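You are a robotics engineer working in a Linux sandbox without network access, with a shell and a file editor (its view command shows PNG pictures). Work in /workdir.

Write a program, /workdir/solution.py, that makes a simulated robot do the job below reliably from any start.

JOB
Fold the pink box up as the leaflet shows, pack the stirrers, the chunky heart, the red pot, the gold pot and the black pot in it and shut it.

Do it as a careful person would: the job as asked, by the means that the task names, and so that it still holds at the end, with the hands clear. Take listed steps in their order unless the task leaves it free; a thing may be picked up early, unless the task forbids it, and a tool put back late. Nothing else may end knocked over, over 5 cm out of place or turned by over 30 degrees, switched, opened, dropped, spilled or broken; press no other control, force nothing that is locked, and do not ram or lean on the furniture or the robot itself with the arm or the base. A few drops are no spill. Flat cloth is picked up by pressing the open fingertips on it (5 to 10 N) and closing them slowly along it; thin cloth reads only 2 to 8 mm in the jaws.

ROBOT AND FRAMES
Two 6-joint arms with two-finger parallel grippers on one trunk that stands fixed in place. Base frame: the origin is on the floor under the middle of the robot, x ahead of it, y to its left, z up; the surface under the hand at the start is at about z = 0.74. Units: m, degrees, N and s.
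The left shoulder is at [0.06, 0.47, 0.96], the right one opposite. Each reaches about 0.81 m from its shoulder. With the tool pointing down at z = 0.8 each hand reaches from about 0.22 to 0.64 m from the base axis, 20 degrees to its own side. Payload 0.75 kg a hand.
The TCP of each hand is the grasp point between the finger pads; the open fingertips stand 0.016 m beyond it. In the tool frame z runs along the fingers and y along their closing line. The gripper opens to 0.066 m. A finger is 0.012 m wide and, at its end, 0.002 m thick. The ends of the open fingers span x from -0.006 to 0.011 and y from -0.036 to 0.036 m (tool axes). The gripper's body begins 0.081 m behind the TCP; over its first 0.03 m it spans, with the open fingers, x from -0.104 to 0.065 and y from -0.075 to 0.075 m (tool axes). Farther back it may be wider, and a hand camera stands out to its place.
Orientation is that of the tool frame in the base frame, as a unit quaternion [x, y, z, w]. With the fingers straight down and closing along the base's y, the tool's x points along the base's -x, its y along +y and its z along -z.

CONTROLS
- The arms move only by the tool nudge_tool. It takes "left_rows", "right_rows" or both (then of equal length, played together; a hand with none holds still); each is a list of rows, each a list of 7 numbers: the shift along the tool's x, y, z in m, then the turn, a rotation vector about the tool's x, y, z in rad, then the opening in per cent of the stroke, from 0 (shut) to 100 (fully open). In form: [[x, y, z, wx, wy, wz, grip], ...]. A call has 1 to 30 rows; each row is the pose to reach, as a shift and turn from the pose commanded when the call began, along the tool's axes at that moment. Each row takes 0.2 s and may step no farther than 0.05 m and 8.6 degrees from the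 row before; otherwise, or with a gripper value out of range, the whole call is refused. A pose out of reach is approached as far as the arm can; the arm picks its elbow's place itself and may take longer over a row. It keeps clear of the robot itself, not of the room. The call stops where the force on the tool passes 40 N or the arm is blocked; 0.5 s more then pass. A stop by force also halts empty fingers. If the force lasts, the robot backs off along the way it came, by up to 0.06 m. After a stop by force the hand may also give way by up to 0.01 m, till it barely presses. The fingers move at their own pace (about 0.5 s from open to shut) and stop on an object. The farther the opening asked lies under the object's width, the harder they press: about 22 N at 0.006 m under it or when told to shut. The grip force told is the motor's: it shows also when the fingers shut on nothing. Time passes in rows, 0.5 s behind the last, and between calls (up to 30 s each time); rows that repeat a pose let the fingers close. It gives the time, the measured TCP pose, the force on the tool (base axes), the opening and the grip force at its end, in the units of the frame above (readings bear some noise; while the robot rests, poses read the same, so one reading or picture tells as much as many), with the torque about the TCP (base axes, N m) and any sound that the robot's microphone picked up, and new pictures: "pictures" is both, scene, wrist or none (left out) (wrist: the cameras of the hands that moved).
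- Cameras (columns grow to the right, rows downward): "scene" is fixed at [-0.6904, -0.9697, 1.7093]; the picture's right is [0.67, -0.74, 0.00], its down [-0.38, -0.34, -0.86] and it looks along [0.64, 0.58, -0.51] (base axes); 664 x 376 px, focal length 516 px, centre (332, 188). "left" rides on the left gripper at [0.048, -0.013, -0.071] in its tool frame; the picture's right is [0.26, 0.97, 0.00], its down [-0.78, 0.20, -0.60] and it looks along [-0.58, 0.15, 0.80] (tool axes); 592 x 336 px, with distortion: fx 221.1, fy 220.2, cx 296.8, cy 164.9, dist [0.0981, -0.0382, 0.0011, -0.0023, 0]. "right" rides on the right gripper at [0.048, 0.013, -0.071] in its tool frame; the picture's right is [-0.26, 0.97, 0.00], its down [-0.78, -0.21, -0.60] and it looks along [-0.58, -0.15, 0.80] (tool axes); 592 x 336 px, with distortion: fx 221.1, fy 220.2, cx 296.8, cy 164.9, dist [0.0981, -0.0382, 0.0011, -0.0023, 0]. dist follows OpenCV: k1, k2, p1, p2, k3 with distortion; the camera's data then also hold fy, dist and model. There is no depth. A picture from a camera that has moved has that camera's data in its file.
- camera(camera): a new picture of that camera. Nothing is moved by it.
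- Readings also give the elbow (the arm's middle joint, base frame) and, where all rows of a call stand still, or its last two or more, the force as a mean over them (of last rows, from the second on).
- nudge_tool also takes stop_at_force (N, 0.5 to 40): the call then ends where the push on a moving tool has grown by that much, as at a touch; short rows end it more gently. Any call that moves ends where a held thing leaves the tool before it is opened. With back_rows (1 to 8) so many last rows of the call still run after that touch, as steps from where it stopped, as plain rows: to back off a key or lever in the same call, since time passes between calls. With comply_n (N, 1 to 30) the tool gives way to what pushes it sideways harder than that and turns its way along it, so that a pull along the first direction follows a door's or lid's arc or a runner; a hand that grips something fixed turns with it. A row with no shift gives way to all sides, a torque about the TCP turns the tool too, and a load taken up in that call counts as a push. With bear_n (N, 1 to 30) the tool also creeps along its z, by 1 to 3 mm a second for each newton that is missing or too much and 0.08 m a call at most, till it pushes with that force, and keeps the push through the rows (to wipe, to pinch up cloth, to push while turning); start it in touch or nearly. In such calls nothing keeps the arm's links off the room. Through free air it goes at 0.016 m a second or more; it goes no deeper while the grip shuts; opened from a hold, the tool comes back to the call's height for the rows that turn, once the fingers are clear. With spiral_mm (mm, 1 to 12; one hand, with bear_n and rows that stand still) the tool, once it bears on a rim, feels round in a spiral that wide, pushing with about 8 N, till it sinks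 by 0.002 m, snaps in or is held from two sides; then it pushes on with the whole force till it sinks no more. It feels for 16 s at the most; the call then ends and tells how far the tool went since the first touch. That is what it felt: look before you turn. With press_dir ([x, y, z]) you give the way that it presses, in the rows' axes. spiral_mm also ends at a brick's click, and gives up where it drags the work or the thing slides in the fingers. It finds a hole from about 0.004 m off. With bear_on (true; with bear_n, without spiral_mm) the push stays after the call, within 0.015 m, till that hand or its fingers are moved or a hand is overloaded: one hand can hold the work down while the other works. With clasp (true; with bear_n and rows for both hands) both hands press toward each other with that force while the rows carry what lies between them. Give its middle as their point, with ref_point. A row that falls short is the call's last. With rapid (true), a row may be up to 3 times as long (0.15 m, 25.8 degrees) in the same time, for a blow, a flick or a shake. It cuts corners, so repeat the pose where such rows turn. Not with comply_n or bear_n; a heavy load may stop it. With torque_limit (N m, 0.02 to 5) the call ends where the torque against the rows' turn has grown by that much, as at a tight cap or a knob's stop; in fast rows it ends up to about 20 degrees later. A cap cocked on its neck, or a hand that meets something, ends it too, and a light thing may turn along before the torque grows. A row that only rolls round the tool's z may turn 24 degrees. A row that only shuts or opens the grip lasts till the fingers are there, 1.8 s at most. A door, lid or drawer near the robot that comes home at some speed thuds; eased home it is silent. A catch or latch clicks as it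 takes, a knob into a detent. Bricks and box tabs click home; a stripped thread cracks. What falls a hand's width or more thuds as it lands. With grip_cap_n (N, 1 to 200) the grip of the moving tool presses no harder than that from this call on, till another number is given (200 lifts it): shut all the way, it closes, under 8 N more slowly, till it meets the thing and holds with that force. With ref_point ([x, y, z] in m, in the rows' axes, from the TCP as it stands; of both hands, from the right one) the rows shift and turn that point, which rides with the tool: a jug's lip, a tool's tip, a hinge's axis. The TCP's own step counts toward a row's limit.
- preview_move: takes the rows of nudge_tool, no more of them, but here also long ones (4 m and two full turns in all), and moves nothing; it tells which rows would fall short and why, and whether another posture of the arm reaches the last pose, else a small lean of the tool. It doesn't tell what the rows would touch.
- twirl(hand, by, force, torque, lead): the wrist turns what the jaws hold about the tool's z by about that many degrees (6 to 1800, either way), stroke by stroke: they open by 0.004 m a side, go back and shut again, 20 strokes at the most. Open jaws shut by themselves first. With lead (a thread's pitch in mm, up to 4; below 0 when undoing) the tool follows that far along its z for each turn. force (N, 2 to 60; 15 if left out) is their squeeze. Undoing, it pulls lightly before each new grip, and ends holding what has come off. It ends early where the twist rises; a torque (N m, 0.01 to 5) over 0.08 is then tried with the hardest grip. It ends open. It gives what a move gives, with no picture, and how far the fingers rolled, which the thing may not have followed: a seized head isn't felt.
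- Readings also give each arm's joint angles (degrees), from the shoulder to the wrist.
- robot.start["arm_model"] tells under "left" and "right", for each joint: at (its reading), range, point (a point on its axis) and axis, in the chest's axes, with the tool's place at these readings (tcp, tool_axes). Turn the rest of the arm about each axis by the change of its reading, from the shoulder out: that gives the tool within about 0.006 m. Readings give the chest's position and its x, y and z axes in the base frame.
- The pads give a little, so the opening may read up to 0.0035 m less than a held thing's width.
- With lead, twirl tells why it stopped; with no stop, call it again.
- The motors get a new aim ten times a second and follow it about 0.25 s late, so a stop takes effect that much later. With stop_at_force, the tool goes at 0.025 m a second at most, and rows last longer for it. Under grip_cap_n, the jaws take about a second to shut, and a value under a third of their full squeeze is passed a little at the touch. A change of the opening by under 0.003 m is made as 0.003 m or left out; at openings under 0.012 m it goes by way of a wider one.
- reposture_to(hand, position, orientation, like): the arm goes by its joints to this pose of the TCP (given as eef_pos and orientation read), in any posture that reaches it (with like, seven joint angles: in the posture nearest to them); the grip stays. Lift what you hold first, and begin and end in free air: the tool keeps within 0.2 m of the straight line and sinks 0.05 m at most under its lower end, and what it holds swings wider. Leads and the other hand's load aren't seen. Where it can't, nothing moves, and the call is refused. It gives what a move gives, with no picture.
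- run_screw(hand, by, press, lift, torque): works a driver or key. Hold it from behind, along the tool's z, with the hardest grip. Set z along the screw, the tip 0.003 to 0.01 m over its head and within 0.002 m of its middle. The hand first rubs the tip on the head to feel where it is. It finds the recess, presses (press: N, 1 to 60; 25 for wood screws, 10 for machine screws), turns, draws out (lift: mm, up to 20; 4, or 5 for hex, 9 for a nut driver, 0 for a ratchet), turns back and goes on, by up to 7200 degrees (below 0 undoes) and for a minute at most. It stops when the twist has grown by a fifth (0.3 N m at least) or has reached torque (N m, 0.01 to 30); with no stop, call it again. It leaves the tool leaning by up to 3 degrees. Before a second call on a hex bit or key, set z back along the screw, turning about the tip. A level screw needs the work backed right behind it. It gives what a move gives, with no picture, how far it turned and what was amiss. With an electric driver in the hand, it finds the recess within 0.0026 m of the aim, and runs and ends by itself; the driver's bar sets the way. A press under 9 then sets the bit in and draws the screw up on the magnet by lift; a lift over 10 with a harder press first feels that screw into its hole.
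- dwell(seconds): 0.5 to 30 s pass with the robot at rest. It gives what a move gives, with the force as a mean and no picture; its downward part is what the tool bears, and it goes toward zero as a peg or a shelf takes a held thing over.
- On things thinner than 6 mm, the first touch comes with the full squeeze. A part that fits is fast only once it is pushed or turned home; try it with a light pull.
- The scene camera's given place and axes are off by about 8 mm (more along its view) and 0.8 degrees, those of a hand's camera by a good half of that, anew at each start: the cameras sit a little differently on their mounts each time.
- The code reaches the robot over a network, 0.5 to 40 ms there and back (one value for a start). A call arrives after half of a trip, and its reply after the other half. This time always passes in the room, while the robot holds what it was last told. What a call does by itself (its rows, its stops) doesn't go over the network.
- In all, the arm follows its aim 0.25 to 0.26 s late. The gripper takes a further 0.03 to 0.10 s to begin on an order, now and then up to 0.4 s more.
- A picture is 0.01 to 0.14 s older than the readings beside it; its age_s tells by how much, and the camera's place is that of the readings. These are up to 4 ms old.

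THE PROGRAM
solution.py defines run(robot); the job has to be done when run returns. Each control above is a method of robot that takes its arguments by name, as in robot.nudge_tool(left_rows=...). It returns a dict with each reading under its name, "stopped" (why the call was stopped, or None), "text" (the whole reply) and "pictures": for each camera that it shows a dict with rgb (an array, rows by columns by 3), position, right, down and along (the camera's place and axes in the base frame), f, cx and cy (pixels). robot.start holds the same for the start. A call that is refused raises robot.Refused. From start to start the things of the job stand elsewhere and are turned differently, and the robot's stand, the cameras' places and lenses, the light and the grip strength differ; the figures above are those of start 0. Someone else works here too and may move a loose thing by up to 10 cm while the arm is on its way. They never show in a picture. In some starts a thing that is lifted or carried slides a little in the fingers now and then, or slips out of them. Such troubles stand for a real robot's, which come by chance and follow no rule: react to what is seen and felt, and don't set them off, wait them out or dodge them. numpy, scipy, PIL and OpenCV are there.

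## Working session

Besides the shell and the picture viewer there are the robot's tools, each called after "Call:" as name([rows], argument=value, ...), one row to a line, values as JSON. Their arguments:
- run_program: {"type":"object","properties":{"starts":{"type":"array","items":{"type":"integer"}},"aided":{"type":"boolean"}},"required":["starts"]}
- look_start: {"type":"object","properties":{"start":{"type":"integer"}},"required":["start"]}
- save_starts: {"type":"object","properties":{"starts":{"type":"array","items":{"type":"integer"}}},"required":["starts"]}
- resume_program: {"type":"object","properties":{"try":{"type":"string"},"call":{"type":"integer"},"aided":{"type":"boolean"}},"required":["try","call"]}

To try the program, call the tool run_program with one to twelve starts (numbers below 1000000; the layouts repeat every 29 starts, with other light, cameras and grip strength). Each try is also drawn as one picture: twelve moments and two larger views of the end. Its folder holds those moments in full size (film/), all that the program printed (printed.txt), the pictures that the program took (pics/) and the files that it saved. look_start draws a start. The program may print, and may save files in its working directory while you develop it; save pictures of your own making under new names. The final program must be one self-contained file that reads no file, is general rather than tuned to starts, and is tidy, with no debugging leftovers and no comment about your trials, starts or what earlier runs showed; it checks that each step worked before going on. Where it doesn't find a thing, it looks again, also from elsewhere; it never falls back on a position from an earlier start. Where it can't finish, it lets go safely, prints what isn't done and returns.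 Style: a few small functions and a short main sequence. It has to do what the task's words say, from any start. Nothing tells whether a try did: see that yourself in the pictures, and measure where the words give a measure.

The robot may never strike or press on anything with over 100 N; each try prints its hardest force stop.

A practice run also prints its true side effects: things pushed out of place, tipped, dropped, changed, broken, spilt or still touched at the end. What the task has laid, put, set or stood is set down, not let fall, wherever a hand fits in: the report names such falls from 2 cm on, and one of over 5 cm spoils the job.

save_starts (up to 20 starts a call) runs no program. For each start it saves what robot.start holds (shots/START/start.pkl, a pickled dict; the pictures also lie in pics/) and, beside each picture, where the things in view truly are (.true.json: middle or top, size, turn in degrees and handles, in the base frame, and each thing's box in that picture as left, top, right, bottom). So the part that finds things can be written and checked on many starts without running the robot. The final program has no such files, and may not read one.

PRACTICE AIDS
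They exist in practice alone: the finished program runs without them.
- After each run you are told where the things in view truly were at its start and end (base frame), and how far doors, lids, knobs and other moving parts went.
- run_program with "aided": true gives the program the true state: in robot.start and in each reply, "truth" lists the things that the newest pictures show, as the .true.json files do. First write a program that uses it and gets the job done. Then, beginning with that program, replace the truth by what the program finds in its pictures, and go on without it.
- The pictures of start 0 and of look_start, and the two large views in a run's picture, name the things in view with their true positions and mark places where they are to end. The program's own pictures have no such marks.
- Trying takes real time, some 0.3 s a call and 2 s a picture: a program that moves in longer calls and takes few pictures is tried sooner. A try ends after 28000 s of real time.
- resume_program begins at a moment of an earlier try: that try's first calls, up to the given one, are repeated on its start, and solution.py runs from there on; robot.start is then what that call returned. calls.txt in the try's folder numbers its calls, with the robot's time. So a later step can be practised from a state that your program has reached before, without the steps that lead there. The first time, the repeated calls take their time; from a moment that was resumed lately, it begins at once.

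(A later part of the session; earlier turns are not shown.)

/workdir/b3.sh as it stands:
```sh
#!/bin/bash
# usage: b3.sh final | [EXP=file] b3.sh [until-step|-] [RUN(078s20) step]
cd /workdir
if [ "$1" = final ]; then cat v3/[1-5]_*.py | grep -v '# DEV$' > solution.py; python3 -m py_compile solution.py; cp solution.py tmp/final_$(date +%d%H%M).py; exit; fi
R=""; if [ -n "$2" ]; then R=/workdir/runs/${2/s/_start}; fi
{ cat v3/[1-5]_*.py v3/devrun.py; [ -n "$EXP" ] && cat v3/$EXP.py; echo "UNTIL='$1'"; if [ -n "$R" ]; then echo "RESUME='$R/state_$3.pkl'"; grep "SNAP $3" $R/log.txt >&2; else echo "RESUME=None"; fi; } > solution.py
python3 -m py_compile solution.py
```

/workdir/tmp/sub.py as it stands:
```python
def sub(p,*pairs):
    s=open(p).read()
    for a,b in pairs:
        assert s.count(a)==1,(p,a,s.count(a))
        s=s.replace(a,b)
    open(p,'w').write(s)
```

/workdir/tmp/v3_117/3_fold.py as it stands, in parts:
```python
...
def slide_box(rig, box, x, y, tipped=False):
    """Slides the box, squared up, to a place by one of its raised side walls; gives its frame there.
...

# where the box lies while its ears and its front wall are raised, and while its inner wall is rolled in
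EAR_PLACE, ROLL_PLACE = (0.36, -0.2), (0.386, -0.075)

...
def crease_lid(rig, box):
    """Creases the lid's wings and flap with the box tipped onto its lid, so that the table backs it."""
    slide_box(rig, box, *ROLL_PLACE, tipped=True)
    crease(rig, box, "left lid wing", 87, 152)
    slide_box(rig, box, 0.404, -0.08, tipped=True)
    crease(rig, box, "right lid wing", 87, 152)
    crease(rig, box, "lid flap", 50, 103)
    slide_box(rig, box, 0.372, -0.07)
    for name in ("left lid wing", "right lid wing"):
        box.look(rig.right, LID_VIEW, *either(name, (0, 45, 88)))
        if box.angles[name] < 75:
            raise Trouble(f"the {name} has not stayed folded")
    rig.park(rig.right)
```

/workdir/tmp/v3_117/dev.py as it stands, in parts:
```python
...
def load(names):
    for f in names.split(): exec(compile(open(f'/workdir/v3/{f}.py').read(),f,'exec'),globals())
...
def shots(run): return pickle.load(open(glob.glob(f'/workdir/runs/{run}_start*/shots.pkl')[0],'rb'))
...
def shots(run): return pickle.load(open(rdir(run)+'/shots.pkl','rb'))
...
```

View /workdir/tmp/m.png

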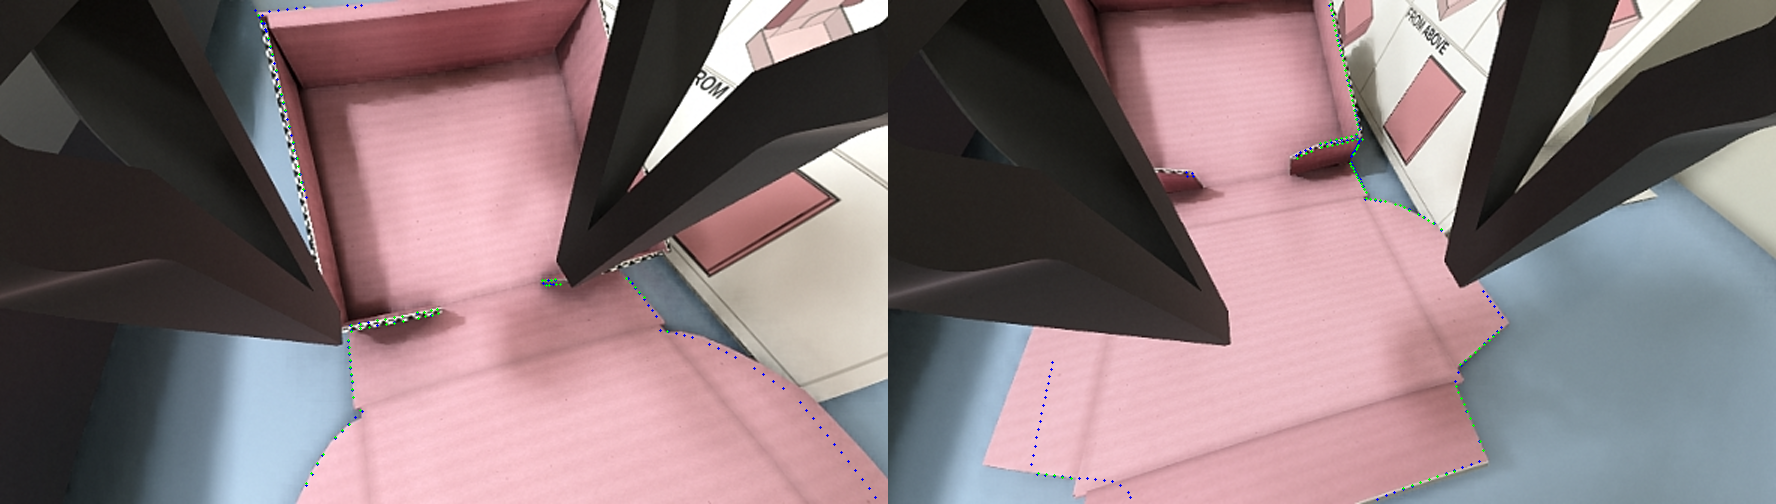

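```bash
cd /workdir && cat > tmp/v73b.py <<'E'
exec(open('/workdir/v3/dev.py').read())
S=shots('117s73')
for i in (35,36,37,38,39,40,41):
    t=S[i]['truth']; print(i,S[i]['n'],[(k,t[k]['centre'],t[k].get('tilt')) for k in ('pink box','lid','left lid wing','right lid wing','box leaflet') if k in t])
E
python3 tmp/v73b.py; grep -A22 "#37r" runs/117_start73/log.txt | cut -c1-100; for s in $(seq 0 28); do python3 - <<E
import json
for c in ('scene','left','right'):
    for t in json.load(open(f'/workdir/shots/$s/pics/000_{c}.true.json'))['things']:
        if t['name']=='box leaflet': print($s,t['centre'][:2],t['yaw'],end='; '); raise SystemExit
E
done
```

```text
35 390 [('pink box', [0.386, -0.073, 0.741], 0), ('lid', [0.386, -0.293, 0.741], None), ('left lid wing', [0.498, -0.297, 0.742], None), ('right lid wing', [0.275, -0.296, 0.742], None), ('box leaflet', [0.616, -0.062, 0.873], 0)]
36 405 [('pink box', [0.386, -0.073, 0.741], 0), ('lid', [0.384, -0.265, 0.822], None), ('left lid wing', [0.496, -0.269, 0.824], None), ('right lid wing', [0.272, -0.267, 0.824], None), ('box leaflet', [0.616, -0.062, 0.873], 0)]
37 407 [('pink box', [0.386, -0.073, 0.741], 0), ('lid', [0.384, -0.265, 0.822], None), ('left lid wing', [0.496, -0.269, 0.824], None), ('right lid wing', [0.272, -0.267, 0.824], None), ('box leaflet', [0.616, -0.062, 0.873], 0)]
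38 415 [('pink box', [0.387, -0.089, 0.786], 31), ('lid', [0.388, -0.295, 0.755], None), ('left lid wing', [0.496, -0.269, 0.824], None), ('right lid wing', [0.276, -0.299, 0.755], None), ('box leaflet', [0.616, -0.062, 0.873], 0)]
39 417 [('pink box', [0.387, -0.089, 0.786], 31), ('lid', [0.388, -0.295, 0.755], None), ('left lid wing', [0.5, -0.297, 0.755], None), ('right lid wing', [0.276, -0.299, 0.755], None), ('box leaflet', [0.616, -0.062, 0.873], 0)]
40 432 [('pink box', [0.384, -0.091, 0.791], 35), ('lid', [0.384, -0.294, 0.742], None), ('left lid wing', [0.495, -0.298, 0.744], None), ('right lid wing', [0.272, -0.298, 0.742], None), ('box leaflet', [0.617, -0.062, 0.873], 0)]
41 450 [('pink box', [0.383, -0.09, 0.79], 34), ('lid', [0.382, -0.295, 0.742], None), ('left lid wing', [0.491, -0.298, 0.753], None), ('right lid wing', [0.271, -0.298, 0.742], None), ('box leaflet', [0.617, -0.062, 0.873], 0)]
[407] #37r 0.82 [388 -71 179] [2 2 0] T:0 BW:37/38
[415] #38r 0.55 [389 -75 180] [ 2 14  0] T:1 BW:34/38
[417] #39r 0.63 [389 -73 182] [ 2 16  2] LLW:5/-0
[422]    seat floor 2.2 gap 50.9/51.6 0.7  t35
[426]    stroke 28 0.0 LLW=7 t35
[432] #40r 0.86 [386 -74 180] [ 2 17  0] LLW:7/7
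[437]    seat floor 1.6 gap 54.5/51.5 9.2  t35
[444]    stroke 44 3.8 LLW=61 t35
[450] #41r 0.82 [386 -75 180] [ 3 15  0] LLW:34/34
[455]    seat floor 1.1 gap 58.1/58.0 0.5  t35
[460]    over 129 0.1 LLW=139 t35
[466] #42r 0.82 [385 -74 179] [ 3 16 -1] LLW:82/82
[471]    seat floor 1.3 gap 44.3/46.1 0.2  t34
[476]    over 152 0.1 LLW=159 t34
[482] #43r 0.82 [384 -75 179] [ 3 15 -1] LLW:95/95
[484] #44r 0.76 [382 -73 180] [ 1 17  0] T:1 BW:34/34
[492] #45r 0.78 [406 -81 180] [ 2 15  0] T:1 BW:34/34
[494] #46r 0.86 [407 -82 180] [ 3 14  0] RLW:-0/0
[499]    seat floor 1.0 gap 51.9/51.8 0.1  t34
[506]    stroke 44 5.5 RLW=56 t34
[512] #47r 0.86 [409 -80 180] [ 3 15  0] RLW:31/30
[517]    seat floor 1.3 gap 44.3/45.8 0.2  t34
[523]    stroke 44 0.1 RLW=108 t34
15 [0.615, -0.063] -90.0; 
```

```bash
cd /workdir && python3 - <<'E'
import sys; sys.path.insert(0,'tmp')
from sub import sub
sub('v3/3_fold.py',
 ('''# where the box lies while its ears and its front wall are raised, and while its inner wall is rolled in
EAR_PLACE, ROLL_PLACE = (0.36, -0.2), (0.386, -0.075)''',
  '''# where the box lies while its ears and its front wall are raised, while its inner wall is rolled in, and for packing
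EAR_PLACE, ROLL_PLACE, PACK_PLACE = (0.36, -0.2), (0.386, -0.075), (0.372, -0.07)'''),
 ('slide_box(rig, box, *ROLL_PLACE, tipped=True)','slide_box(rig, box, *PACK_PLACE, tipped=True)'),
 ('slide_box(rig, box, 0.372, -0.07)','slide_box(rig, box, *PACK_PLACE)'))
E
./b3.sh final; python3 -m pyflakes solution.py 2>&1 | head; grep -n "DEV\|log(\|tru(\|note(self, view\|noted(" solution.py; wc -l solution.py; awk 'length>130' solution.py | wc -l
```

```text
python3.13: No module named pyflakes
1723 solution.py
0
```

Call:
run_program(starts=[186,187,188,189,190,191,192,193,194,195])

```text
start 186: the program ran to its end; ended at 1573 s after 821 calls; force stops 0; side effects: none; picture: runs/118_start186/film.png
truly, at the start (base frame, m): pink box middle [0.416, -0.146, 0.741], turned -162.0 degrees; stirrers middle [0.558, 0.147, 0.748], turned -102.0 degrees; pink box inside top [0.416, -0.148, 0.743], turned -162.0 degrees; chunky heart middle [0.297, 0.311, 0.749], turned 22.0 degrees; red pot middle [0.332, 0.107, 0.755], turned -100.0 degrees; gold pot middle [0.457, 0.299, 0.755], turned -162.0 degrees; black pot middle [0.416, 0.12, 0.755], turned -158.0 degrees; pink box front wall middle [0.381, -0.039, 0.741], turned to -0.0 degrees (shut 90.0, open 0.0); pink box right side middle [0.3, -0.184, 0.741], turned to 0.0 degrees (shut 90.0, open 0.0); pink box wall top middle [0.372, -0.012, 0.741], turned to -0.0 degrees (shut 90.0, open 0.0); pink box back wall middle [0.45, -0.253, 0.741], turned to -0.0 degrees (shut 90.0, open 0.0); pink box right front ear middle [0.265, -0.077, 0.741], turned to -0.0 degrees (shut 90.0, open 0.0); pink box left side middle [0.532, -0.108, 0.741], turned to 0.0 degrees (shut 90.0, open 0.0); pink box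 inner wall middle [0.363, 0.015, 0.741], turned to -0.0 degrees (shut 90.0, open 0.0); pink box right back ear middle [0.334, -0.29, 0.741], turned to 0.0 degrees (shut 90.0, open 0.0); pink box left front ear middle [0.497, -0.001, 0.741], turned to -0.0 degrees (shut 90.0, open 0.0)
truly, at the end (base frame, m): pink box back wall middle [0.376, -0.156, 0.767], turned to 87.7 degrees (shut 90.0, open 0.0); pink box lid middle [0.377, -0.075, 0.789], turned to 94.6 degrees (shut 90.0, open 0.0); pink box wall top middle [0.378, 0.015, 0.793], turned to 88.4 degrees (shut 90.0, open 0.0); pink box right lid wing middle [0.284, -0.072, 0.769], turned to 88.0 degrees (shut 90.0, open 0.0); pink box right side middle [0.28, -0.067, 0.767], turned to 89.7 degrees (shut 90.0, open 0.0); pink box front wall middle [0.378, 0.018, 0.767], turned to 89.4 degrees (shut 90.0, open 0.0); pink box inner wall middle [0.378, 0.011, 0.768], turned to 90.8 degrees (shut 90.0, open 0.0); pink box lid flap middle [0.378, 0.007, 0.765], turned to 85.1 degrees (shut 90.0, open 0.0); pink box left side middle [0.473, -0.07, 0.767], turned to 89.7 degrees (shut 90.0, open 0.0)
truly, parts that move: pink box front wall turns from 90 (shut) to 0 (open) degrees: -0 at the start, -1.2 to 90.7 on the way, 89.4 at the end; pink box right side turns from 90 (shut) to 0 (open) degrees: 0 at the start, 0 to 131 on the way, 89.7 at the end; pink box wall top turns from 90 (shut) to 0 (open) degrees: -0 at the start, -0.4 to 92 on the way, 88.4 at the end; pink box back wall turns from 90 (shut) to 0 (open) degrees: -0 at the start, -1.2 to 90.5 on the way, 87.7 at the end; pink box right front ear turns from 90 (shut) to 0 (open) degrees: -0 at the start, -0.3 to 148 on the way, 89.6 at the end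; pink box left side turns from 90 (shut) to 0 (open) degrees: 0 at the start, 0 to 143.3 on the way, 89.7 at the end; pink box inner wall turns from 90 (shut) to 0 (open) degrees: -0 at the start, -0.9 to 109.7 on the way, 90.8 at the end; pink box right back ear turns from 90 (shut) to 0 (open) degrees: 0 at the start, -0.3 to 147.6 on the way, 89.5 at the end

start 187: the program ran to its end; ended at 1456 s after 750 calls; force stops 1, the hardest at 40 N; side effects: none; picture: runs/118_start187/film.png
truly, at the start (base frame, m): pink box middle [0.393, -0.103, 0.741], turned -168.0 degrees; stirrers middle [0.418, 0.23, 0.748], turned 139.0 degrees; pink box inside top [0.393, -0.105, 0.743], turned -168.0 degrees; chunky heart middle [0.304, 0.297, 0.749], turned -104.0 degrees; red pot middle [0.355, 0.388, 0.755], turned -101.0 degrees; gold pot middle [0.301, 0.194, 0.755], turned 132.0 degrees; black pot middle [0.322, 0.128, 0.755], turned -91.0 degrees; pink box front wall middle [0.369, 0.007, 0.741], turned to -0.0 degrees (shut 90.0, open 0.0); pink box wall top middle [0.363, 0.035, 0.741], turned to -0.0 degrees (shut 90.0, open 0.0); pink box inner wall middle [0.357, 0.063, 0.741], turned to -0.0 degrees (shut 90.0, open 0.0); pink box right front ear middle [0.25, -0.019, 0.741], turned to -0.0 degrees (shut 90.0, open 0.0); pink box right side middle [0.274, -0.129, 0.741], turned to 0.0 degrees (shut 90.0, open 0.0); pink box left front ear middle [0.488, 0.033, 0.741], turned to -0.0 degrees (shut 90.0, open 0.0); pink box left side middle [0.512, -0.077, 0.741], turned to 0.0 degrees (shut 90.0, open 0.0); pink box back wall middle [0.417, -0.213, 0.741], turned to -0.0 degrees (shut 90.0, open 0.0); pink box right back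 ear middle [0.298, -0.238, 0.741], turned to 0.0 degrees (shut 90.0, open 0.0)
truly, at the end (base frame, m): pink box back wall middle [0.373, -0.149, 0.767], turned to 87.7 degrees (shut 90.0, open 0.0); pink box lid middle [0.373, -0.068, 0.789], turned to 94.7 degrees (shut 90.0, open 0.0); pink box wall top middle [0.372, 0.022, 0.793], turned to 89.3 degrees (shut 90.0, open 0.0); pink box right lid wing middle [0.28, -0.066, 0.769], turned to 88.3 degrees (shut 90.0, open 0.0); pink box right side middle [0.276, -0.062, 0.767], turned to 89.7 degrees (shut 90.0, open 0.0); pink box front wall middle [0.372, 0.026, 0.767], turned to 89.4 degrees (shut 90.0, open 0.0); pink box inner wall middle [0.372, 0.018, 0.767], turned to 89.9 degrees (shut 90.0, open 0.0); pink box left side middle [0.469, -0.06, 0.767], turned to 89.7 degrees (shut 90.0, open 0.0)
truly, parts that move: pink box front wall turns from 90 (shut) to 0 (open) degrees: -0 at the start, -1.4 to 93.2 on the way, 89.4 at the end; pink box wall top turns from 90 (shut) to 0 (open) degrees: -0 at the start, -0.5 to 93 on the way, 89.3 at the end; pink box inner wall turns from 90 (shut) to 0 (open) degrees: -0 at the start, -1 to 110 on the way, 89.9 at the end; pink box right front ear turns from 90 (shut) to 0 (open) degrees: -0 at the start, -0 to 147.9 on the way, 89.6 at the end; pink box right side turns from 90 (shut) to 0 (open) degrees: 0 at the start, 0 to 129.4 on the way, 89.7 at the end; pink box left front ear turns from 90 (shut) to 0 (open) degrees: -0 at the start, -13.7 to 146.3 on the way, 89.6 at the end; pink box left side turns from 90 (shut) to 0 (open) degrees: 0 at the start, 0 to 141.2 on the way, 89.7 at the end; pink box back wall turns from 90 (shut) to 0 (open) degrees: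 -0 at the start, -0.5 to 90.5 on the way, 87.7 at the end

start 188: the program ran to its end; ended at 1573 s after 815 calls; force stops 0; side effects: none; picture: runs/118_start188/film.png
truly, at the start (base frame, m): pink box middle [0.429, -0.071, 0.741], turned -176.0 degrees; stirrers middle [0.536, 0.284, 0.748], turned -153.0 degrees; pink box inside top [0.43, -0.073, 0.743], turned -176.0 degrees; red pot middle [0.452, 0.183, 0.755], turned 75.0 degrees; gold pot middle [0.299, 0.249, 0.755], turned 72.0 degrees; black pot middle [0.522, 0.186, 0.755], turned -121.0 degrees; pink box right front ear middle [0.299, 0.031, 0.741], turned to -0.0 degrees (shut 90.0, open 0.0); pink box right side middle [0.308, -0.081, 0.741], turned to 0.0 degrees (shut 90.0, open 0.0); pink box front wall middle [0.421, 0.041, 0.741], turned to -0.0 degrees (shut 90.0, open 0.0); pink box wall top middle [0.418, 0.069, 0.741], turned to -0.0 degrees (shut 90.0, open 0.0); pink box inner wall middle [0.416, 0.098, 0.741], turned to -0.0 degrees (shut 90.0, open 0.0); pink box right back ear middle [0.316, -0.192, 0.741], turned to 0.0 degrees (shut 90.0, open 0.0); pink box back wall middle [0.438, -0.183, 0.741], turned to -0.0 degrees (shut 90.0, open 0.0); pink box left front ear middle [0.542, 0.05, 0.741], turned to -0.0 degrees (shut 90.0, open 0.0); pink box left side middle [0.551, -0.062, 0.741], turned to 0.0 degrees (shut 90.0, open 0.0); pink box right lid wing middle [0.335, -0.302, 0.741], turned to 0.0 degrees (shut 90.0, open 0.0)
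truly, at the end (base frame, m): pink box back wall middle [0.371, -0.15, 0.767], turned to 87.7 degrees (shut 90.0, open 0.0); pink box lid middle [0.37, -0.069, 0.789], turned to 94.6 degrees (shut 90.0, open 0.0); pink box wall top middle [0.369, 0.021, 0.793], turned to 90.2 degrees (shut 90.0, open 0.0); pink box right lid wing middle [0.279, -0.068, 0.769], turned to 92.1 degrees (shut 90.0, open 0.0); pink box right side middle [0.273, -0.064, 0.767], turned to 89.7 degrees (shut 90.0, open 0.0); pink box front wall middle [0.369, 0.025, 0.767], turned to 89.4 degrees (shut 90.0, open 0.0); pink box inner wall middle [0.369, 0.017, 0.767], turned to 89.0 degrees (shut 90.0, open 0.0); pink box left side middle [0.467, -0.061, 0.767], turned to 89.7 degrees (shut 90.0, open 0.0)
truly, parts that move: pink box right front ear turns from 90 (shut) to 0 (open) degrees: -0 at the start, -1 to 147.2 on the way, 89.6 at the end; pink box right side turns from 90 (shut) to 0 (open) degrees: 0 at the start, 0 to 131.1 on the way, 89.7 at the end; pink box front wall turns from 90 (shut) to 0 (open) degrees: -0 at the start, -2 to 90.8 on the way, 89.4 at the end; pink box wall top turns from 90 (shut) to 0 (open) degrees: -0 at the start, -0.4 to 93.6 on the way, 90.2 at the end; pink box inner wall turns from 90 (shut) to 0 (open) degrees: -0 at the start, -1.1 to 109.9 on the way, 89 at the end; pink box right back ear turns from 90 (shut) to 0 (open) degrees: 0 at the start, -1 to 148 on the way, 89.5 at the end; pink box back wall turns from 90 (shut) to 0 (open) degrees: -0 at the start, -2 to 90.5 on the way, 87.7 at the end; pink box left front ear turns from 90 (shut) to 0 (open) degrees: -0 at the start, -14.2 to 145.5 on the way, 89.6 at the end

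start 189: the program ran to its end; ended at 1452 s after 767 calls; force stops 0; side effects: none; picture: runs/118_start189/film.png
truly, at the start (base frame, m): pink box middle [0.293, -0.137, 0.741], turned 152.0 degrees; stirrers middle [0.445, 0.111, 0.748], turned 39.0 degrees; pink box inside top [0.292, -0.138, 0.743], turned 152.0 degrees; chunky heart middle [0.289, 0.336, 0.749], turned 176.0 degrees; red pot middle [0.284, 0.165, 0.755], turned 173.0 degrees; gold pot middle [0.333, 0.244, 0.755], turned 142.0 degrees; black pot middle [0.445, 0.3, 0.755], turned -108.0 degrees; pink box right front ear middle [0.238, 0.02, 0.741], turned to -0.0 degrees (shut 90.0, open 0.0); pink box front wall middle [0.345, -0.037, 0.741], turned to -0.0 degrees (shut 90.0, open 0.0); pink box wall top middle [0.359, -0.012, 0.741], turned to -0.0 degrees (shut 90.0, open 0.0); pink box inner wall middle [0.372, 0.013, 0.741], turned to -0.0 degrees (shut 90.0, open 0.0); pink box right side middle [0.185, -0.079, 0.741], turned to 0.0 degrees (shut 90.0, open 0.0); pink box left front ear middle [0.453, -0.094, 0.741], turned to -0.0 degrees (shut 90.0, open 0.0); pink box left side middle [0.401, -0.194, 0.741], turned to 0.0 degrees (shut 90.0, open 0.0); pink box back wall middle [0.24, -0.236, 0.741], turned to -0.0 degrees (shut 90.0, open 0.0); box leaflet middle [0.615, -0.063, 0.873], turned -90.0 degrees
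truly, at the end (base frame, m): pink box middle [0.374, -0.068, 0.741], turned 180.0 degrees; pink box back wall middle [0.373, -0.156, 0.767], turned to 87.7 degrees (shut 90.0, open 0.0); pink box lid middle [0.374, -0.075, 0.789], turned to 94.7 degrees (shut 90.0, open 0.0); pink box wall top middle [0.375, 0.015, 0.793], turned to 90.1 degrees (shut 90.0, open 0.0); pink box right lid wing middle [0.281, -0.072, 0.769], turned to 88.0 degrees (shut 90.0, open 0.0); pink box right side middle [0.277, -0.067, 0.767], turned to 89.7 degrees (shut 90.0, open 0.0); pink box front wall middle [0.375, 0.019, 0.767], turned to 89.4 degrees (shut 90.0, open 0.0); pink box inner wall middle [0.375, 0.012, 0.767], turned to 89.1 degrees (shut 90.0, open 0.0); pink box left side middle [0.471, -0.069, 0.767], turned to 89.7 degrees (shut 90.0, open 0.0); box leaflet middle [0.615, -0.062, 0.873], turned -90.0 degrees
truly, parts that move: pink box right front ear turns from 90 (shut) to 0 (open) degrees: -0 at the start, -0.3 to 147.3 on the way, 89.6 at the end; pink box front wall turns from 90 (shut) to 0 (open) degrees: -0 at the start, -1.5 to 90.7 on the way, 89.4 at the end; pink box wall top turns from 90 (shut) to 0 (open) degrees: -0 at the start, -0.4 to 93.3 on the way, 90.1 at the end; pink box inner wall turns from 90 (shut) to 0 (open) degrees: -0 at the start, -1.1 to 109.5 on the way, 89.1 at the end; pink box right side turns from 90 (shut) to 0 (open) degrees: 0 at the start, 0 to 131 on the way, 89.7 at the end; pink box left front ear turns from 90 (shut) to 0 (open) degrees: -0 at the start, -15.9 to 147 on the way, 89.6 at the end; pink box left side turns from 90 (shut) to 0 (open) degrees: 0 at the start, 0 to 141.9 on the way, 89.7 at the end; pink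 box back wall turns from 90 (shut) to 0 (open) degrees: -0 at the start, -0.2 to 90.5 on the way, 87.7 at the end

start 190: the program ran to its end; ended at 1454 s after 769 calls; force stops 0; side effects: none; picture: runs/118_start190/film.png
truly, at the start (base frame, m): pink box middle [0.366, -0.133, 0.741], turned 168.0 degrees; stirrers middle [0.503, 0.084, 0.748], turned -69.0 degrees; pink box inside top [0.366, -0.134, 0.743], turned 168.0 degrees; chunky heart middle [0.359, 0.142, 0.749], turned 98.0 degrees; red pot middle [0.337, 0.29, 0.755], turned -30.0 degrees; gold pot middle [0.413, 0.312, 0.755], turned -179.0 degrees; black pot middle [0.47, 0.315, 0.755], turned 169.0 degrees; pink box right front ear middle [0.27, 0.003, 0.741], turned to -0.0 degrees (shut 90.0, open 0.0); pink box right side middle [0.247, -0.107, 0.741], turned to 0.0 degrees (shut 90.0, open 0.0); pink box front wall middle [0.39, -0.023, 0.741], turned to -0.0 degrees (shut 90.0, open 0.0); pink box wall top middle [0.396, 0.005, 0.741], turned to -0.0 degrees (shut 90.0, open 0.0); pink box inner wall middle [0.402, 0.033, 0.741], turned to -0.0 degrees (shut 90.0, open 0.0); pink box right back ear middle [0.223, -0.216, 0.741], turned to 0.0 degrees (shut 90.0, open 0.0); pink box back wall middle [0.342, -0.242, 0.741], turned to -0.0 degrees (shut 90.0, open 0.0); pink box left front ear middle [0.509, -0.048, 0.741], turned to -0.0 degrees (shut 90.0, open 0.0); pink box left side middle [0.485, -0.158, 0.741], turned to 0.0 degrees (shut 90.0, open 0.0)
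truly, at the end (base frame, m): pink box middle [0.375, -0.072, 0.741], turned 180.0 degrees; pink box back wall middle [0.374, -0.159, 0.767], turned to 87.7 degrees (shut 90.0, open 0.0); pink box lid middle [0.375, -0.079, 0.789], turned to 94.6 degrees (shut 90.0, open 0.0); pink box wall top middle [0.375, 0.012, 0.793], turned to 88.5 degrees (shut 90.0, open 0.0); pink box right lid wing middle [0.284, -0.076, 0.769], turned to 93.2 degrees (shut 90.0, open 0.0); pink box right side middle [0.278, -0.071, 0.767], turned to 89.7 degrees (shut 90.0, open 0.0); pink box front wall middle [0.375, 0.015, 0.767], turned to 89.4 degrees (shut 90.0, open 0.0); pink box inner wall middle [0.375, 0.008, 0.768], turned to 90.7 degrees (shut 90.0, open 0.0); pink box left side middle [0.471, -0.072, 0.767], turned to 89.7 degrees (shut 90.0, open 0.0)
truly, parts that move: pink box right front ear turns from 90 (shut) to 0 (open) degrees: -0 at the start, -0.1 to 148 on the way, 89.6 at the end; pink box right side turns from 90 (shut) to 0 (open) degrees: 0 at the start, 0 to 133.6 on the way, 89.7 at the end; pink box front wall turns from 90 (shut) to 0 (open) degrees: -0 at the start, -1 to 90.9 on the way, 89.4 at the end; pink box wall top turns from 90 (shut) to 0 (open) degrees: -0 at the start, -0.4 to 92 on the way, 88.5 at the end; pink box inner wall turns from 90 (shut) to 0 (open) degrees: -0 at the start, -1.1 to 109.8 on the way, 90.7 at the end; pink box right back ear turns from 90 (shut) to 0 (open) degrees: 0 at the start, -0.1 to 148.1 on the way, 89.5 at the end; pink box back wall turns from 90 (shut) to 0 (open) degrees: -0 at the start, -0.6 to 90.5 on the way, 87.7 at the end; pink box left front ear turns from 90 (shut) to 0 (open) degrees: -0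 at the start, -14.5 to 146.9 on the way, 89.6 at the end

start 191: the program ran to its end; ended at 1488 s after 770 calls; force stops 1, the hardest at 44 N; side effects: none; picture: runs/118_start191/film.png
truly, at the start (base frame, m): pink box middle [0.367, -0.12, 0.741], turned 163.0 degrees; stirrers middle [0.55, 0.141, 0.748], turned -103.0 degrees; pink box inside top [0.367, -0.122, 0.743], turned 163.0 degrees; chunky heart middle [0.576, 0.313, 0.749], turned 178.0 degrees; red pot middle [0.38, 0.13, 0.755], turned -117.0 degrees; gold pot middle [0.315, 0.187, 0.755], turned 120.0 degrees; black pot middle [0.475, 0.199, 0.755], turned -55.0 degrees; pink box front wall middle [0.4, -0.013, 0.741], turned to -0.0 degrees (shut 90.0, open 0.0); pink box left side middle [0.484, -0.156, 0.741], turned to 0.0 degrees (shut 90.0, open 0.0); pink box wall top middle [0.409, 0.015, 0.741], turned to -0.0 degrees (shut 90.0, open 0.0); pink box back wall middle [0.334, -0.227, 0.741], turned to -0.0 degrees (shut 90.0, open 0.0); pink box left front ear middle [0.517, -0.048, 0.741], turned to -0.0 degrees (shut 90.0, open 0.0); pink box right side middle [0.25, -0.084, 0.741], turned to 0.0 degrees (shut 90.0, open 0.0); pink box inner wall middle [0.417, 0.042, 0.741], turned to -0.0 degrees (shut 90.0, open 0.0); pink box left back ear middle [0.451, -0.263, 0.741], turned to 0.0 degrees (shut 90.0, open 0.0); pink box right front ear middle [0.284, 0.023, 0.741], turned to -0.0 degrees (shut 90.0, open 0.0)
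truly, at the end (base frame, m): pink box middle [0.364, -0.068, 0.741], turned 180.0 degrees; pink box back wall middle [0.364, -0.156, 0.767], turned to 87.7 degrees (shut 90.0, open 0.0); pink box lid middle [0.364, -0.075, 0.789], turned to 94.7 degrees (shut 90.0, open 0.0); pink box wall top middle [0.364, 0.015, 0.793], turned to 90.4 degrees (shut 90.0, open 0.0); pink box right lid wing middle [0.272, -0.073, 0.769], turned to 89.8 degrees (shut 90.0, open 0.0); pink box right side middle [0.268, -0.068, 0.767], turned to 89.7 degrees (shut 90.0, open 0.0); pink box front wall middle [0.364, 0.019, 0.767], turned to 89.5 degrees (shut 90.0, open 0.0); pink box inner wall middle [0.364, 0.012, 0.767], turned to 90.1 degrees (shut 90.0, open 0.0); pink box left side middle [0.461, -0.068, 0.767], turned to 89.7 degrees (shut 90.0, open 0.0)
truly, parts that move: pink box front wall turns from 90 (shut) to 0 (open) degrees: -0 at the start, -0.7 to 90.7 on the way, 89.5 at the end; pink box left side turns from 90 (shut) to 0 (open) degrees: 0 at the start, 0 to 143.3 on the way, 89.7 at the end; pink box wall top turns from 90 (shut) to 0 (open) degrees: -0 at the start, -0.4 to 93 on the way, 90.4 at the end; pink box back wall turns from 90 (shut) to 0 (open) degrees: -0 at the start, -0.8 to 90.5 on the way, 87.7 at the end; pink box left front ear turns from 90 (shut) to 0 (open) degrees: -0 at the start, -19.9 to 144.5 on the way, 89.6 at the end; pink box right side turns from 90 (shut) to 0 (open) degrees: 0 at the start, 0 to 132.6 on the way, 89.7 at the end; pink box inner wall turns from 90 (shut) to 0 (open) degrees: -0 at the start, -0.8 to 109.9 on the way, 90.1 at the end; pink box left back ear turns from 90 (shut) to 0 (open) degrees: 0 at the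 start, -19.9 to 145.2 on the way, 89.5 at the end

start 192: the program ran to its end; ended at 1532 s after 771 calls; force stops 0; side effects: none; picture: runs/118_start192/film.png
truly, at the start (base frame, m): pink box middle [0.412, -0.142, 0.741], turned -169.0 degrees; stirrers middle [0.283, 0.28, 0.748], turned -72.0 degrees; pink box inside top [0.412, -0.144, 0.743], turned -169.0 degrees; chunky heart middle [0.376, 0.243, 0.749], turned -104.0 degrees; red pot middle [0.318, 0.14, 0.755], turned -164.0 degrees; gold pot middle [0.58, 0.227, 0.755], turned 98.0 degrees; black pot middle [0.396, 0.155, 0.755], turned -22.0 degrees; pink box right front ear middle [0.271, -0.054, 0.741], turned to -0.0 degrees (shut 90.0, open 0.0); pink box right side middle [0.292, -0.165, 0.741], turned to 0.0 degrees (shut 90.0, open 0.0); pink box front wall middle [0.391, -0.032, 0.741], turned to -0.0 degrees (shut 90.0, open 0.0); pink box wall top middle [0.386, -0.003, 0.741], turned to -0.0 degrees (shut 90.0, open 0.0); pink box inner wall middle [0.381, 0.024, 0.741], turned to -0.0 degrees (shut 90.0, open 0.0); pink box right back ear middle [0.312, -0.274, 0.741], turned to 0.0 degrees (shut 90.0, open 0.0); pink box back wall middle [0.432, -0.253, 0.741], turned to -0.0 degrees (shut 90.0, open 0.0); pink box left front ear middle [0.511, -0.009, 0.741], turned to -0.0 degrees (shut 90.0, open 0.0); pink box left side middle [0.532, -0.12, 0.741], turned to 0.0 degrees (shut 90.0, open 0.0)
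truly, at the end (base frame, m): pink box back wall middle [0.376, -0.147, 0.767], turned to 87.7 degrees (shut 90.0, open 0.0); pink box lid middle [0.375, -0.067, 0.789], turned to 94.6 degrees (shut 90.0, open 0.0); pink box wall top middle [0.373, 0.024, 0.793], turned to 90.3 degrees (shut 90.0, open 0.0); pink box right lid wing middle [0.283, -0.066, 0.769], turned to 91.6 degrees (shut 90.0, open 0.0); pink box right side middle [0.278, -0.061, 0.767], turned to 89.7 degrees (shut 90.0, open 0.0); pink box front wall middle [0.373, 0.027, 0.767], turned to 89.4 degrees (shut 90.0, open 0.0); pink box inner wall middle [0.374, 0.02, 0.767], turned to 89.0 degrees (shut 90.0, open 0.0); pink box left side middle [0.471, -0.058, 0.767], turned to 89.7 degrees (shut 90.0, open 0.0)
truly, parts that move: pink box right front ear turns from 90 (shut) to 0 (open) degrees: -0 at the start, -0.1 to 148.2 on the way, 89.6 at the end; pink box right side turns from 90 (shut) to 0 (open) degrees: 0 at the start, 0 to 129.7 on the way, 89.7 at the end; pink box front wall turns from 90 (shut) to 0 (open) degrees: -0 at the start, -2.6 to 90.6 on the way, 89.4 at the end; pink box wall top turns from 90 (shut) to 0 (open) degrees: -0 at the start, -0.5 to 93.7 on the way, 90.3 at the end; pink box inner wall turns from 90 (shut) to 0 (open) degrees: -0 at the start, -1.2 to 109.7 on the way, 89 at the end; pink box right back ear turns from 90 (shut) to 0 (open) degrees: 0 at the start, 0 to 148.5 on the way, 89.5 at the end; pink box back wall turns from 90 (shut) to 0 (open) degrees: -0 at the start, -0.5 to 90.5 on the way, 87.7 at the end; pink box left front ear turns from 90 (shut) to 0 (open) degrees: -0 at the start, -24.9 to 145 on the way, 89.6 at the end

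start 193: the program ran to its end; ended at 1490 s after 774 calls; force stops 1, the hardest at 40 N; side effects: none; picture: runs/118_start193/film.png
truly, at the start (base frame, m): pink box middle [0.397, -0.094, 0.741], turned 152.0 degrees; stirrers middle [0.526, 0.32, 0.748], turned 136.0 degrees; pink box inside top [0.396, -0.095, 0.743], turned 152.0 degrees; chunky heart middle [0.501, 0.216, 0.749], turned -38.0 degrees; red pot middle [0.421, 0.242, 0.755], turned 65.0 degrees; gold pot middle [0.396, 0.323, 0.755], turned -111.0 degrees; black pot middle [0.333, 0.239, 0.755], turned -169.0 degrees; pink box right side middle [0.289, -0.037, 0.741], turned to 0.0 degrees (shut 90.0, open 0.0); pink box right front ear middle [0.341, 0.063, 0.741], turned to -0.0 degrees (shut 90.0, open 0.0); pink box right back ear middle [0.237, -0.136, 0.741], turned to 0.0 degrees (shut 90.0, open 0.0); pink box front wall middle [0.449, 0.005, 0.741], turned to -0.0 degrees (shut 90.0, open 0.0); pink box wall top middle [0.463, 0.031, 0.741], turned to -0.0 degrees (shut 90.0, open 0.0); pink box inner wall middle [0.476, 0.056, 0.741], turned to -0.0 degrees (shut 90.0, open 0.0); pink box back wall middle [0.344, -0.193, 0.741], turned to -0.0 degrees (shut 90.0, open 0.0); pink box right lid wing middle [0.194, -0.238, 0.741], turned to 0.0 degrees (shut 90.0, open 0.0); pink box left side middle [0.505, -0.151, 0.741], turned to 0.0 degrees (shut 90.0, open 0.0)
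truly, at the end (base frame, m): pink box middle [0.368, -0.069, 0.741], turned -180.0 degrees; pink box back wall middle [0.368, -0.156, 0.767], turned to 87.7 degrees (shut 90.0, open 0.0); pink box lid middle [0.368, -0.076, 0.789], turned to 94.6 degrees (shut 90.0, open 0.0); pink box wall top middle [0.367, 0.015, 0.793], turned to 88.8 degrees (shut 90.0, open 0.0); pink box right lid wing middle [0.276, -0.074, 0.769], turned to 91.6 degrees (shut 90.0, open 0.0); pink box right side middle [0.271, -0.069, 0.767], turned to 89.7 degrees (shut 90.0, open 0.0); pink box front wall middle [0.367, 0.018, 0.767], turned to 89.4 degrees (shut 90.0, open 0.0); pink box inner wall middle [0.367, 0.011, 0.768], turned to 90.4 degrees (shut 90.0, open 0.0); pink box left side middle [0.465, -0.068, 0.767], turned to 89.7 degrees (shut 90.0, open 0.0)
truly, parts that move: pink box right side turns from 90 (shut) to 0 (open) degrees: 0 at the start, 0 to 128.5 on the way, 89.7 at the end; pink box right front ear turns from 90 (shut) to 0 (open) degrees: -0 at the start, -0.3 to 147.7 on the way, 89.6 at the end; pink box right back ear turns from 90 (shut) to 0 (open) degrees: 0 at the start, 0 to 148.3 on the way, 89.5 at the end; pink box front wall turns from 90 (shut) to 0 (open) degrees: -0 at the start, -1 to 90.7 on the way, 89.4 at the end; pink box wall top turns from 90 (shut) to 0 (open) degrees: -0 at the start, -0.4 to 92 on the way, 88.8 at the end; pink box inner wall turns from 90 (shut) to 0 (open) degrees: -0 at the start, -1.1 to 109.8 on the way, 90.4 at the end; pink box back wall turns from 90 (shut) to 0 (open) degrees: -0 at the start, -0.9 to 90.5 on the way, 87.7 at the end; pink box right lid wing turns from 90 (shut) to 0 (open) degrees: 0 at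 the start, 0 to 155.9 on the way, 91.6 at the end

start 194: the program ran to its end; ended at 1467 s after 744 calls; force stops 0; side effects: none; picture: runs/118_start194/film.png
truly, at the start (base frame, m): pink box middle [0.382, -0.135, 0.741], turned 173.0 degrees; stirrers middle [0.476, 0.175, 0.748], turned -93.0 degrees; pink box inside top [0.382, -0.137, 0.743], turned 173.0 degrees; chunky heart middle [0.579, 0.203, 0.749], turned -89.0 degrees; red pot middle [0.386, 0.18, 0.755], turned -136.0 degrees; gold pot middle [0.303, 0.199, 0.755], turned -81.0 degrees; black pot middle [0.461, 0.333, 0.755], turned 150.0 degrees; pink box front wall middle [0.397, -0.024, 0.741], turned to -0.0 degrees (shut 90.0, open 0.0); pink box wall top middle [0.4, 0.005, 0.741], turned to -0.0 degrees (shut 90.0, open 0.0); pink box right front ear middle [0.276, -0.008, 0.741], turned to -0.0 degrees (shut 90.0, open 0.0); pink box right side middle [0.261, -0.12, 0.741], turned to 0.0 degrees (shut 90.0, open 0.0); pink box inner wall middle [0.404, 0.033, 0.741], turned to -0.0 degrees (shut 90.0, open 0.0); pink box left front ear middle [0.518, -0.039, 0.741], turned to -0.0 degrees (shut 90.0, open 0.0); pink box left side middle [0.504, -0.15, 0.741], turned to 0.0 degrees (shut 90.0, open 0.0); pink box back wall middle [0.368, -0.246, 0.741], turned to -0.0 degrees (shut 90.0, open 0.0); pink box right back ear middle [0.247, -0.23, 0.741], turned to 0.0 degrees (shut 90.0, open 0.0)
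truly, at the end (base frame, m): pink box back wall middle [0.376, -0.158, 0.767], turned to 87.7 degrees (shut 90.0, open 0.0); pink box lid middle [0.378, -0.078, 0.789], turned to 94.6 degrees (shut 90.0, open 0.0); pink box wall top middle [0.379, 0.013, 0.793], turned to 88.1 degrees (shut 90.0, open 0.0); pink box right lid wing middle [0.286, -0.074, 0.769], turned to 92.0 degrees (shut 90.0, open 0.0); pink box right side middle [0.281, -0.069, 0.767], turned to 89.6 degrees (shut 90.0, open 0.0); pink box front wall middle [0.379, 0.016, 0.767], turned to 89.4 degrees (shut 90.0, open 0.0); pink box inner wall middle [0.379, 0.009, 0.768], turned to 91.1 degrees (shut 90.0, open 0.0); pink box lid flap middle [0.379, 0.004, 0.765], turned to 85.1 degrees (shut 90.0, open 0.0); pink box left side middle [0.474, -0.072, 0.767], turned to 89.6 degrees (shut 90.0, open 0.0)
truly, parts that move: pink box front wall turns from 90 (shut) to 0 (open) degrees: -0 at the start, -1.1 to 90.8 on the way, 89.4 at the end; pink box wall top turns from 90 (shut) to 0 (open) degrees: -0 at the start, -0.5 to 91.7 on the way, 88.1 at the end; pink box right front ear turns from 90 (shut) to 0 (open) degrees: -0 at the start, -0.3 to 148.3 on the way, 89.6 at the end; pink box right side turns from 90 (shut) to 0 (open) degrees: 0 at the start, 0 to 127.3 on the way, 89.6 at the end; pink box inner wall turns from 90 (shut) to 0 (open) degrees: -0 at the start, -0.8 to 110 on the way, 91.1 at the end; pink box left front ear turns from 90 (shut) to 0 (open) degrees: -0 at the start, -12.7 to 146.8 on the way, 89.6 at the end; pink box left side turns from 90 (shut) to 0 (open) degrees: 0 at the start, 0 to 140.7 on the way, 89.6 at the end; pink box back wall turns from 90 (shut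) to 0 (open) degrees: -0 at the start, -1.1 to 90.5 on the way, 87.7 at the end

start 195: the program ran to its end; ended at 1478 s after 753 calls; force stops 0; side effects: none; picture: runs/118_start195/film.png
truly, at the start (base frame, m): pink box middle [0.367, -0.062, 0.741], turned -170.0 degrees; stirrers middle [0.573, 0.274, 0.748], turned -46.0 degrees; pink box inside top [0.367, -0.063, 0.743], turned -170.0 degrees; chunky heart middle [0.314, 0.34, 0.749], turned -118.0 degrees; red pot middle [0.424, 0.228, 0.755], turned -118.0 degrees; gold pot middle [0.506, 0.387, 0.755], turned -175.0 degrees; black pot middle [0.434, 0.357, 0.755], turned 2.0 degrees; pink box right front ear middle [0.227, 0.029, 0.741], turned to -0.0 degrees (shut 90.0, open 0.0); pink box front wall middle [0.348, 0.049, 0.741], turned to -0.0 degrees (shut 90.0, open 0.0); pink box wall top middle [0.343, 0.078, 0.741], turned to -0.0 degrees (shut 90.0, open 0.0); pink box inner wall middle [0.338, 0.106, 0.741], turned to -0.0 degrees (shut 90.0, open 0.0); pink box right side middle [0.246, -0.082, 0.741], turned to 0.0 degrees (shut 90.0, open 0.0); pink box left front ear middle [0.468, 0.07, 0.741], turned to -0.0 degrees (shut 90.0, open 0.0); pink box left side middle [0.487, -0.041, 0.741], turned to 0.0 degrees (shut 90.0, open 0.0); pink box right back ear middle [0.265, -0.192, 0.741], turned to 0.0 degrees (shut 90.0, open 0.0); pink box back wall middle [0.386, -0.172, 0.741], turned to -0.0 degrees (shut 90.0, open 0.0)
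truly, at the end (base frame, m): pink box back wall middle [0.367, -0.158, 0.767], turned to 87.7 degrees (shut 90.0, open 0.0); pink box lid middle [0.367, -0.078, 0.79], turned to 94.4 degrees (shut 90.0, open 0.0); pink box right lid wing middle [0.274, -0.075, 0.77], turned to 88.0 degrees (shut 90.0, open 0.0); pink box wall top middle [0.367, 0.013, 0.793], turned to 90.3 degrees (shut 90.0, open 0.0); pink box right side middle [0.27, -0.071, 0.767], turned to 89.6 degrees (shut 90.0, open 0.0); pink box front wall middle [0.367, 0.016, 0.767], turned to 89.4 degrees (shut 90.0, open 0.0); pink box inner wall middle [0.367, 0.009, 0.767], turned to 88.9 degrees (shut 90.0, open 0.0); pink box left side middle [0.464, -0.07, 0.767], turned to 89.6 degrees (shut 90.0, open 0.0)
truly, parts that move: pink box right front ear turns from 90 (shut) to 0 (open) degrees: -0 at the start, -0.8 to 147.5 on the way, 89.6 at the end; pink box front wall turns from 90 (shut) to 0 (open) degrees: -0 at the start, -1.3 to 90.6 on the way, 89.4 at the end; pink box wall top turns from 90 (shut) to 0 (open) degrees: -0 at the start, -0.5 to 93.8 on the way, 90.3 at the end; pink box inner wall turns from 90 (shut) to 0 (open) degrees: -0 at the start, -1.2 to 109.8 on the way, 88.9 at the end; pink box right side turns from 90 (shut) to 0 (open) degrees: 0 at the start, 0 to 130.9 on the way, 89.6 at the end; pink box left front ear turns from 90 (shut) to 0 (open) degrees: -0 at the start, -24.3 to 146.1 on the way, 89.6 at the end; pink box left side turns from 90 (shut) to 0 (open) degrees: 0 at the start, 0 to 144.9 on the way, 89.6 at the end; pink box right back ear turns from 90 (shut) to 0 (open) degrees: 0 at the start, -0.4 to 148.2 on the way, 89.5 at the end
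```

```bash
cd /workdir; cp solution.py tmp/final_ok_118.py; cp -r v3 tmp/v3_118; wc -c runs/118*/printed.txt | tail -11 | tr '\n' ' '; cat tmp/chk2.py | head -20; python3 tmp/chk2.py '118_*' 4; for s in 187 191 193; do grep -n -i -B1 "limit\|stop" runs/118_start$s/calls.txt | grep -v "left the tool" | cut -c1-200 | head -6; done
```

```text
0 runs/118_start186/printed.txt 0 runs/118_start187/printed.txt 0 runs/118_start188/printed.txt 0 runs/118_start189/printed.txt 0 runs/118_start190/printed.txt 0 runs/118_start191/printed.txt 0 runs/118_start192/printed.txt 0 runs/118_start193/printed.txt 0 runs/118_start194/printed.txt 0 runs/118_start195/printed.txt 0 total """Montage: for each run the last left look of the packing."""
import sys,glob,cv2,numpy as np,os
num=lambda p:int(os.path.basename(p).split('_')[0])
tiles=[]
for d in sorted(glob.glob('runs/'+sys.argv[1])):
    n=max(map(num,glob.glob(d+'/pics/*_right.png')))
    p=max((p for p in glob.glob(d+'/pics/*_left.png') if num(p)<n),key=num)
    t=cv2.imread(p)[40:250,190:430].copy(); cv2.putText(t,d[-3:],(4,18),0,0.6,(0,255,255),2)
    tiles.append(t)
k=int(sys.argv[2]) if len(sys.argv)>2 else 5
while len(tiles)%k: tiles.append(tiles[0]*0)
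cv2.imwrite('tmp/m.png',np.vstack([np.hstack(tiles[i:i+k]) for i in range(0,len(tiles),k)]))
```

View /workdir/tmp/m.png

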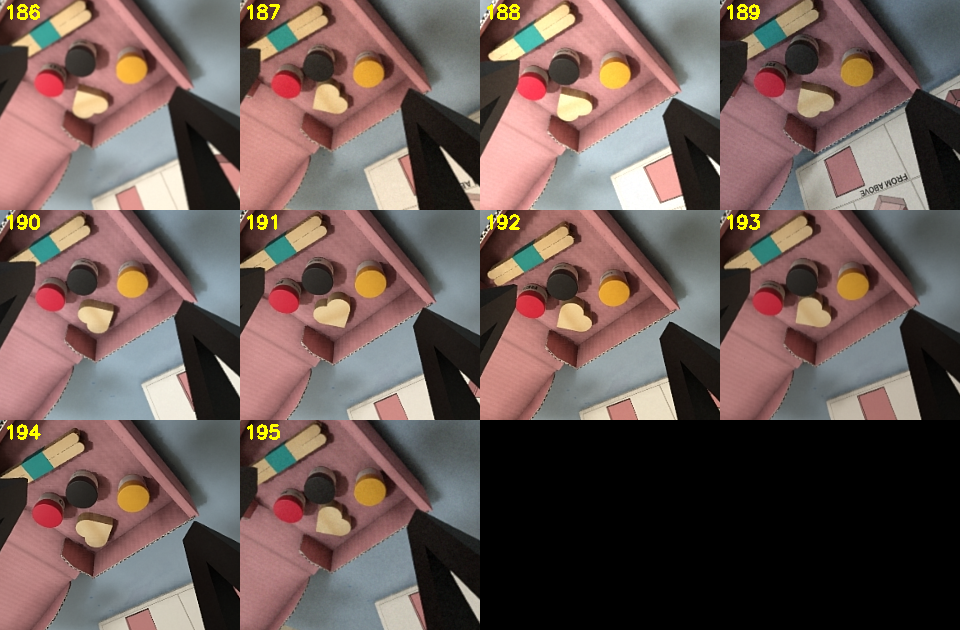

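```bash
cd /workdir && ls runs/118_start187 | head; for s in 187 191 193; do echo == $s; awk '{print}' runs/118_start$s/calls.txt | grep -n "reposture" | cut -c1-60 | tr '\n' ';' | cut -c1-900; echo; done; sed -n 36,46p runs/118_start187/calls.txt | cut -c1-200
```

```text
calls.txt
film
film.png
pics
printed.txt
solution.py
== 187
1:1 0.8 s reposture_to;2:2 1.5 s reposture_to;42:42 80.6 s reposture_to;43:43 81.4 s reposture_to;125:125 225.1 s reposture_to;126:126 225.8 s reposture_to;351:351 669.8 s reposture_to;352:352 670.5 s reposture_to;

== 191
1:1 0.8 s reposture_to;2:2 1.5 s reposture_to;200:200 359.6 s reposture_to;201:201 360.4 s reposture_to;500:500 963.4 s reposture_to;501:501 964.1 s reposture_to;

== 193
1:1 0.8 s reposture_to;2:2 1.5 s reposture_to;44:44 82.6 s reposture_to;45:45 83.3 s reposture_to;509:509 970.0 s reposture_to;510:510 970.8 s reposture_to;

36 71.8 s nudge_tool
37 73.5 s nudge_tool
38 75.1 s nudge_tool
39 76.5 s nudge_tool
40 78.1 s nudge_tool
41 79.9 s nudge_tool
42 80.6 s reposture_to
43 81.4 s reposture_to
44 82.5 s nudge_tool
45 83.2 s nudge_tool
46 85.5 s nudge_tool
```

```bash
cd /workdir && ./b3.sh -
```

```text
(no output)
```

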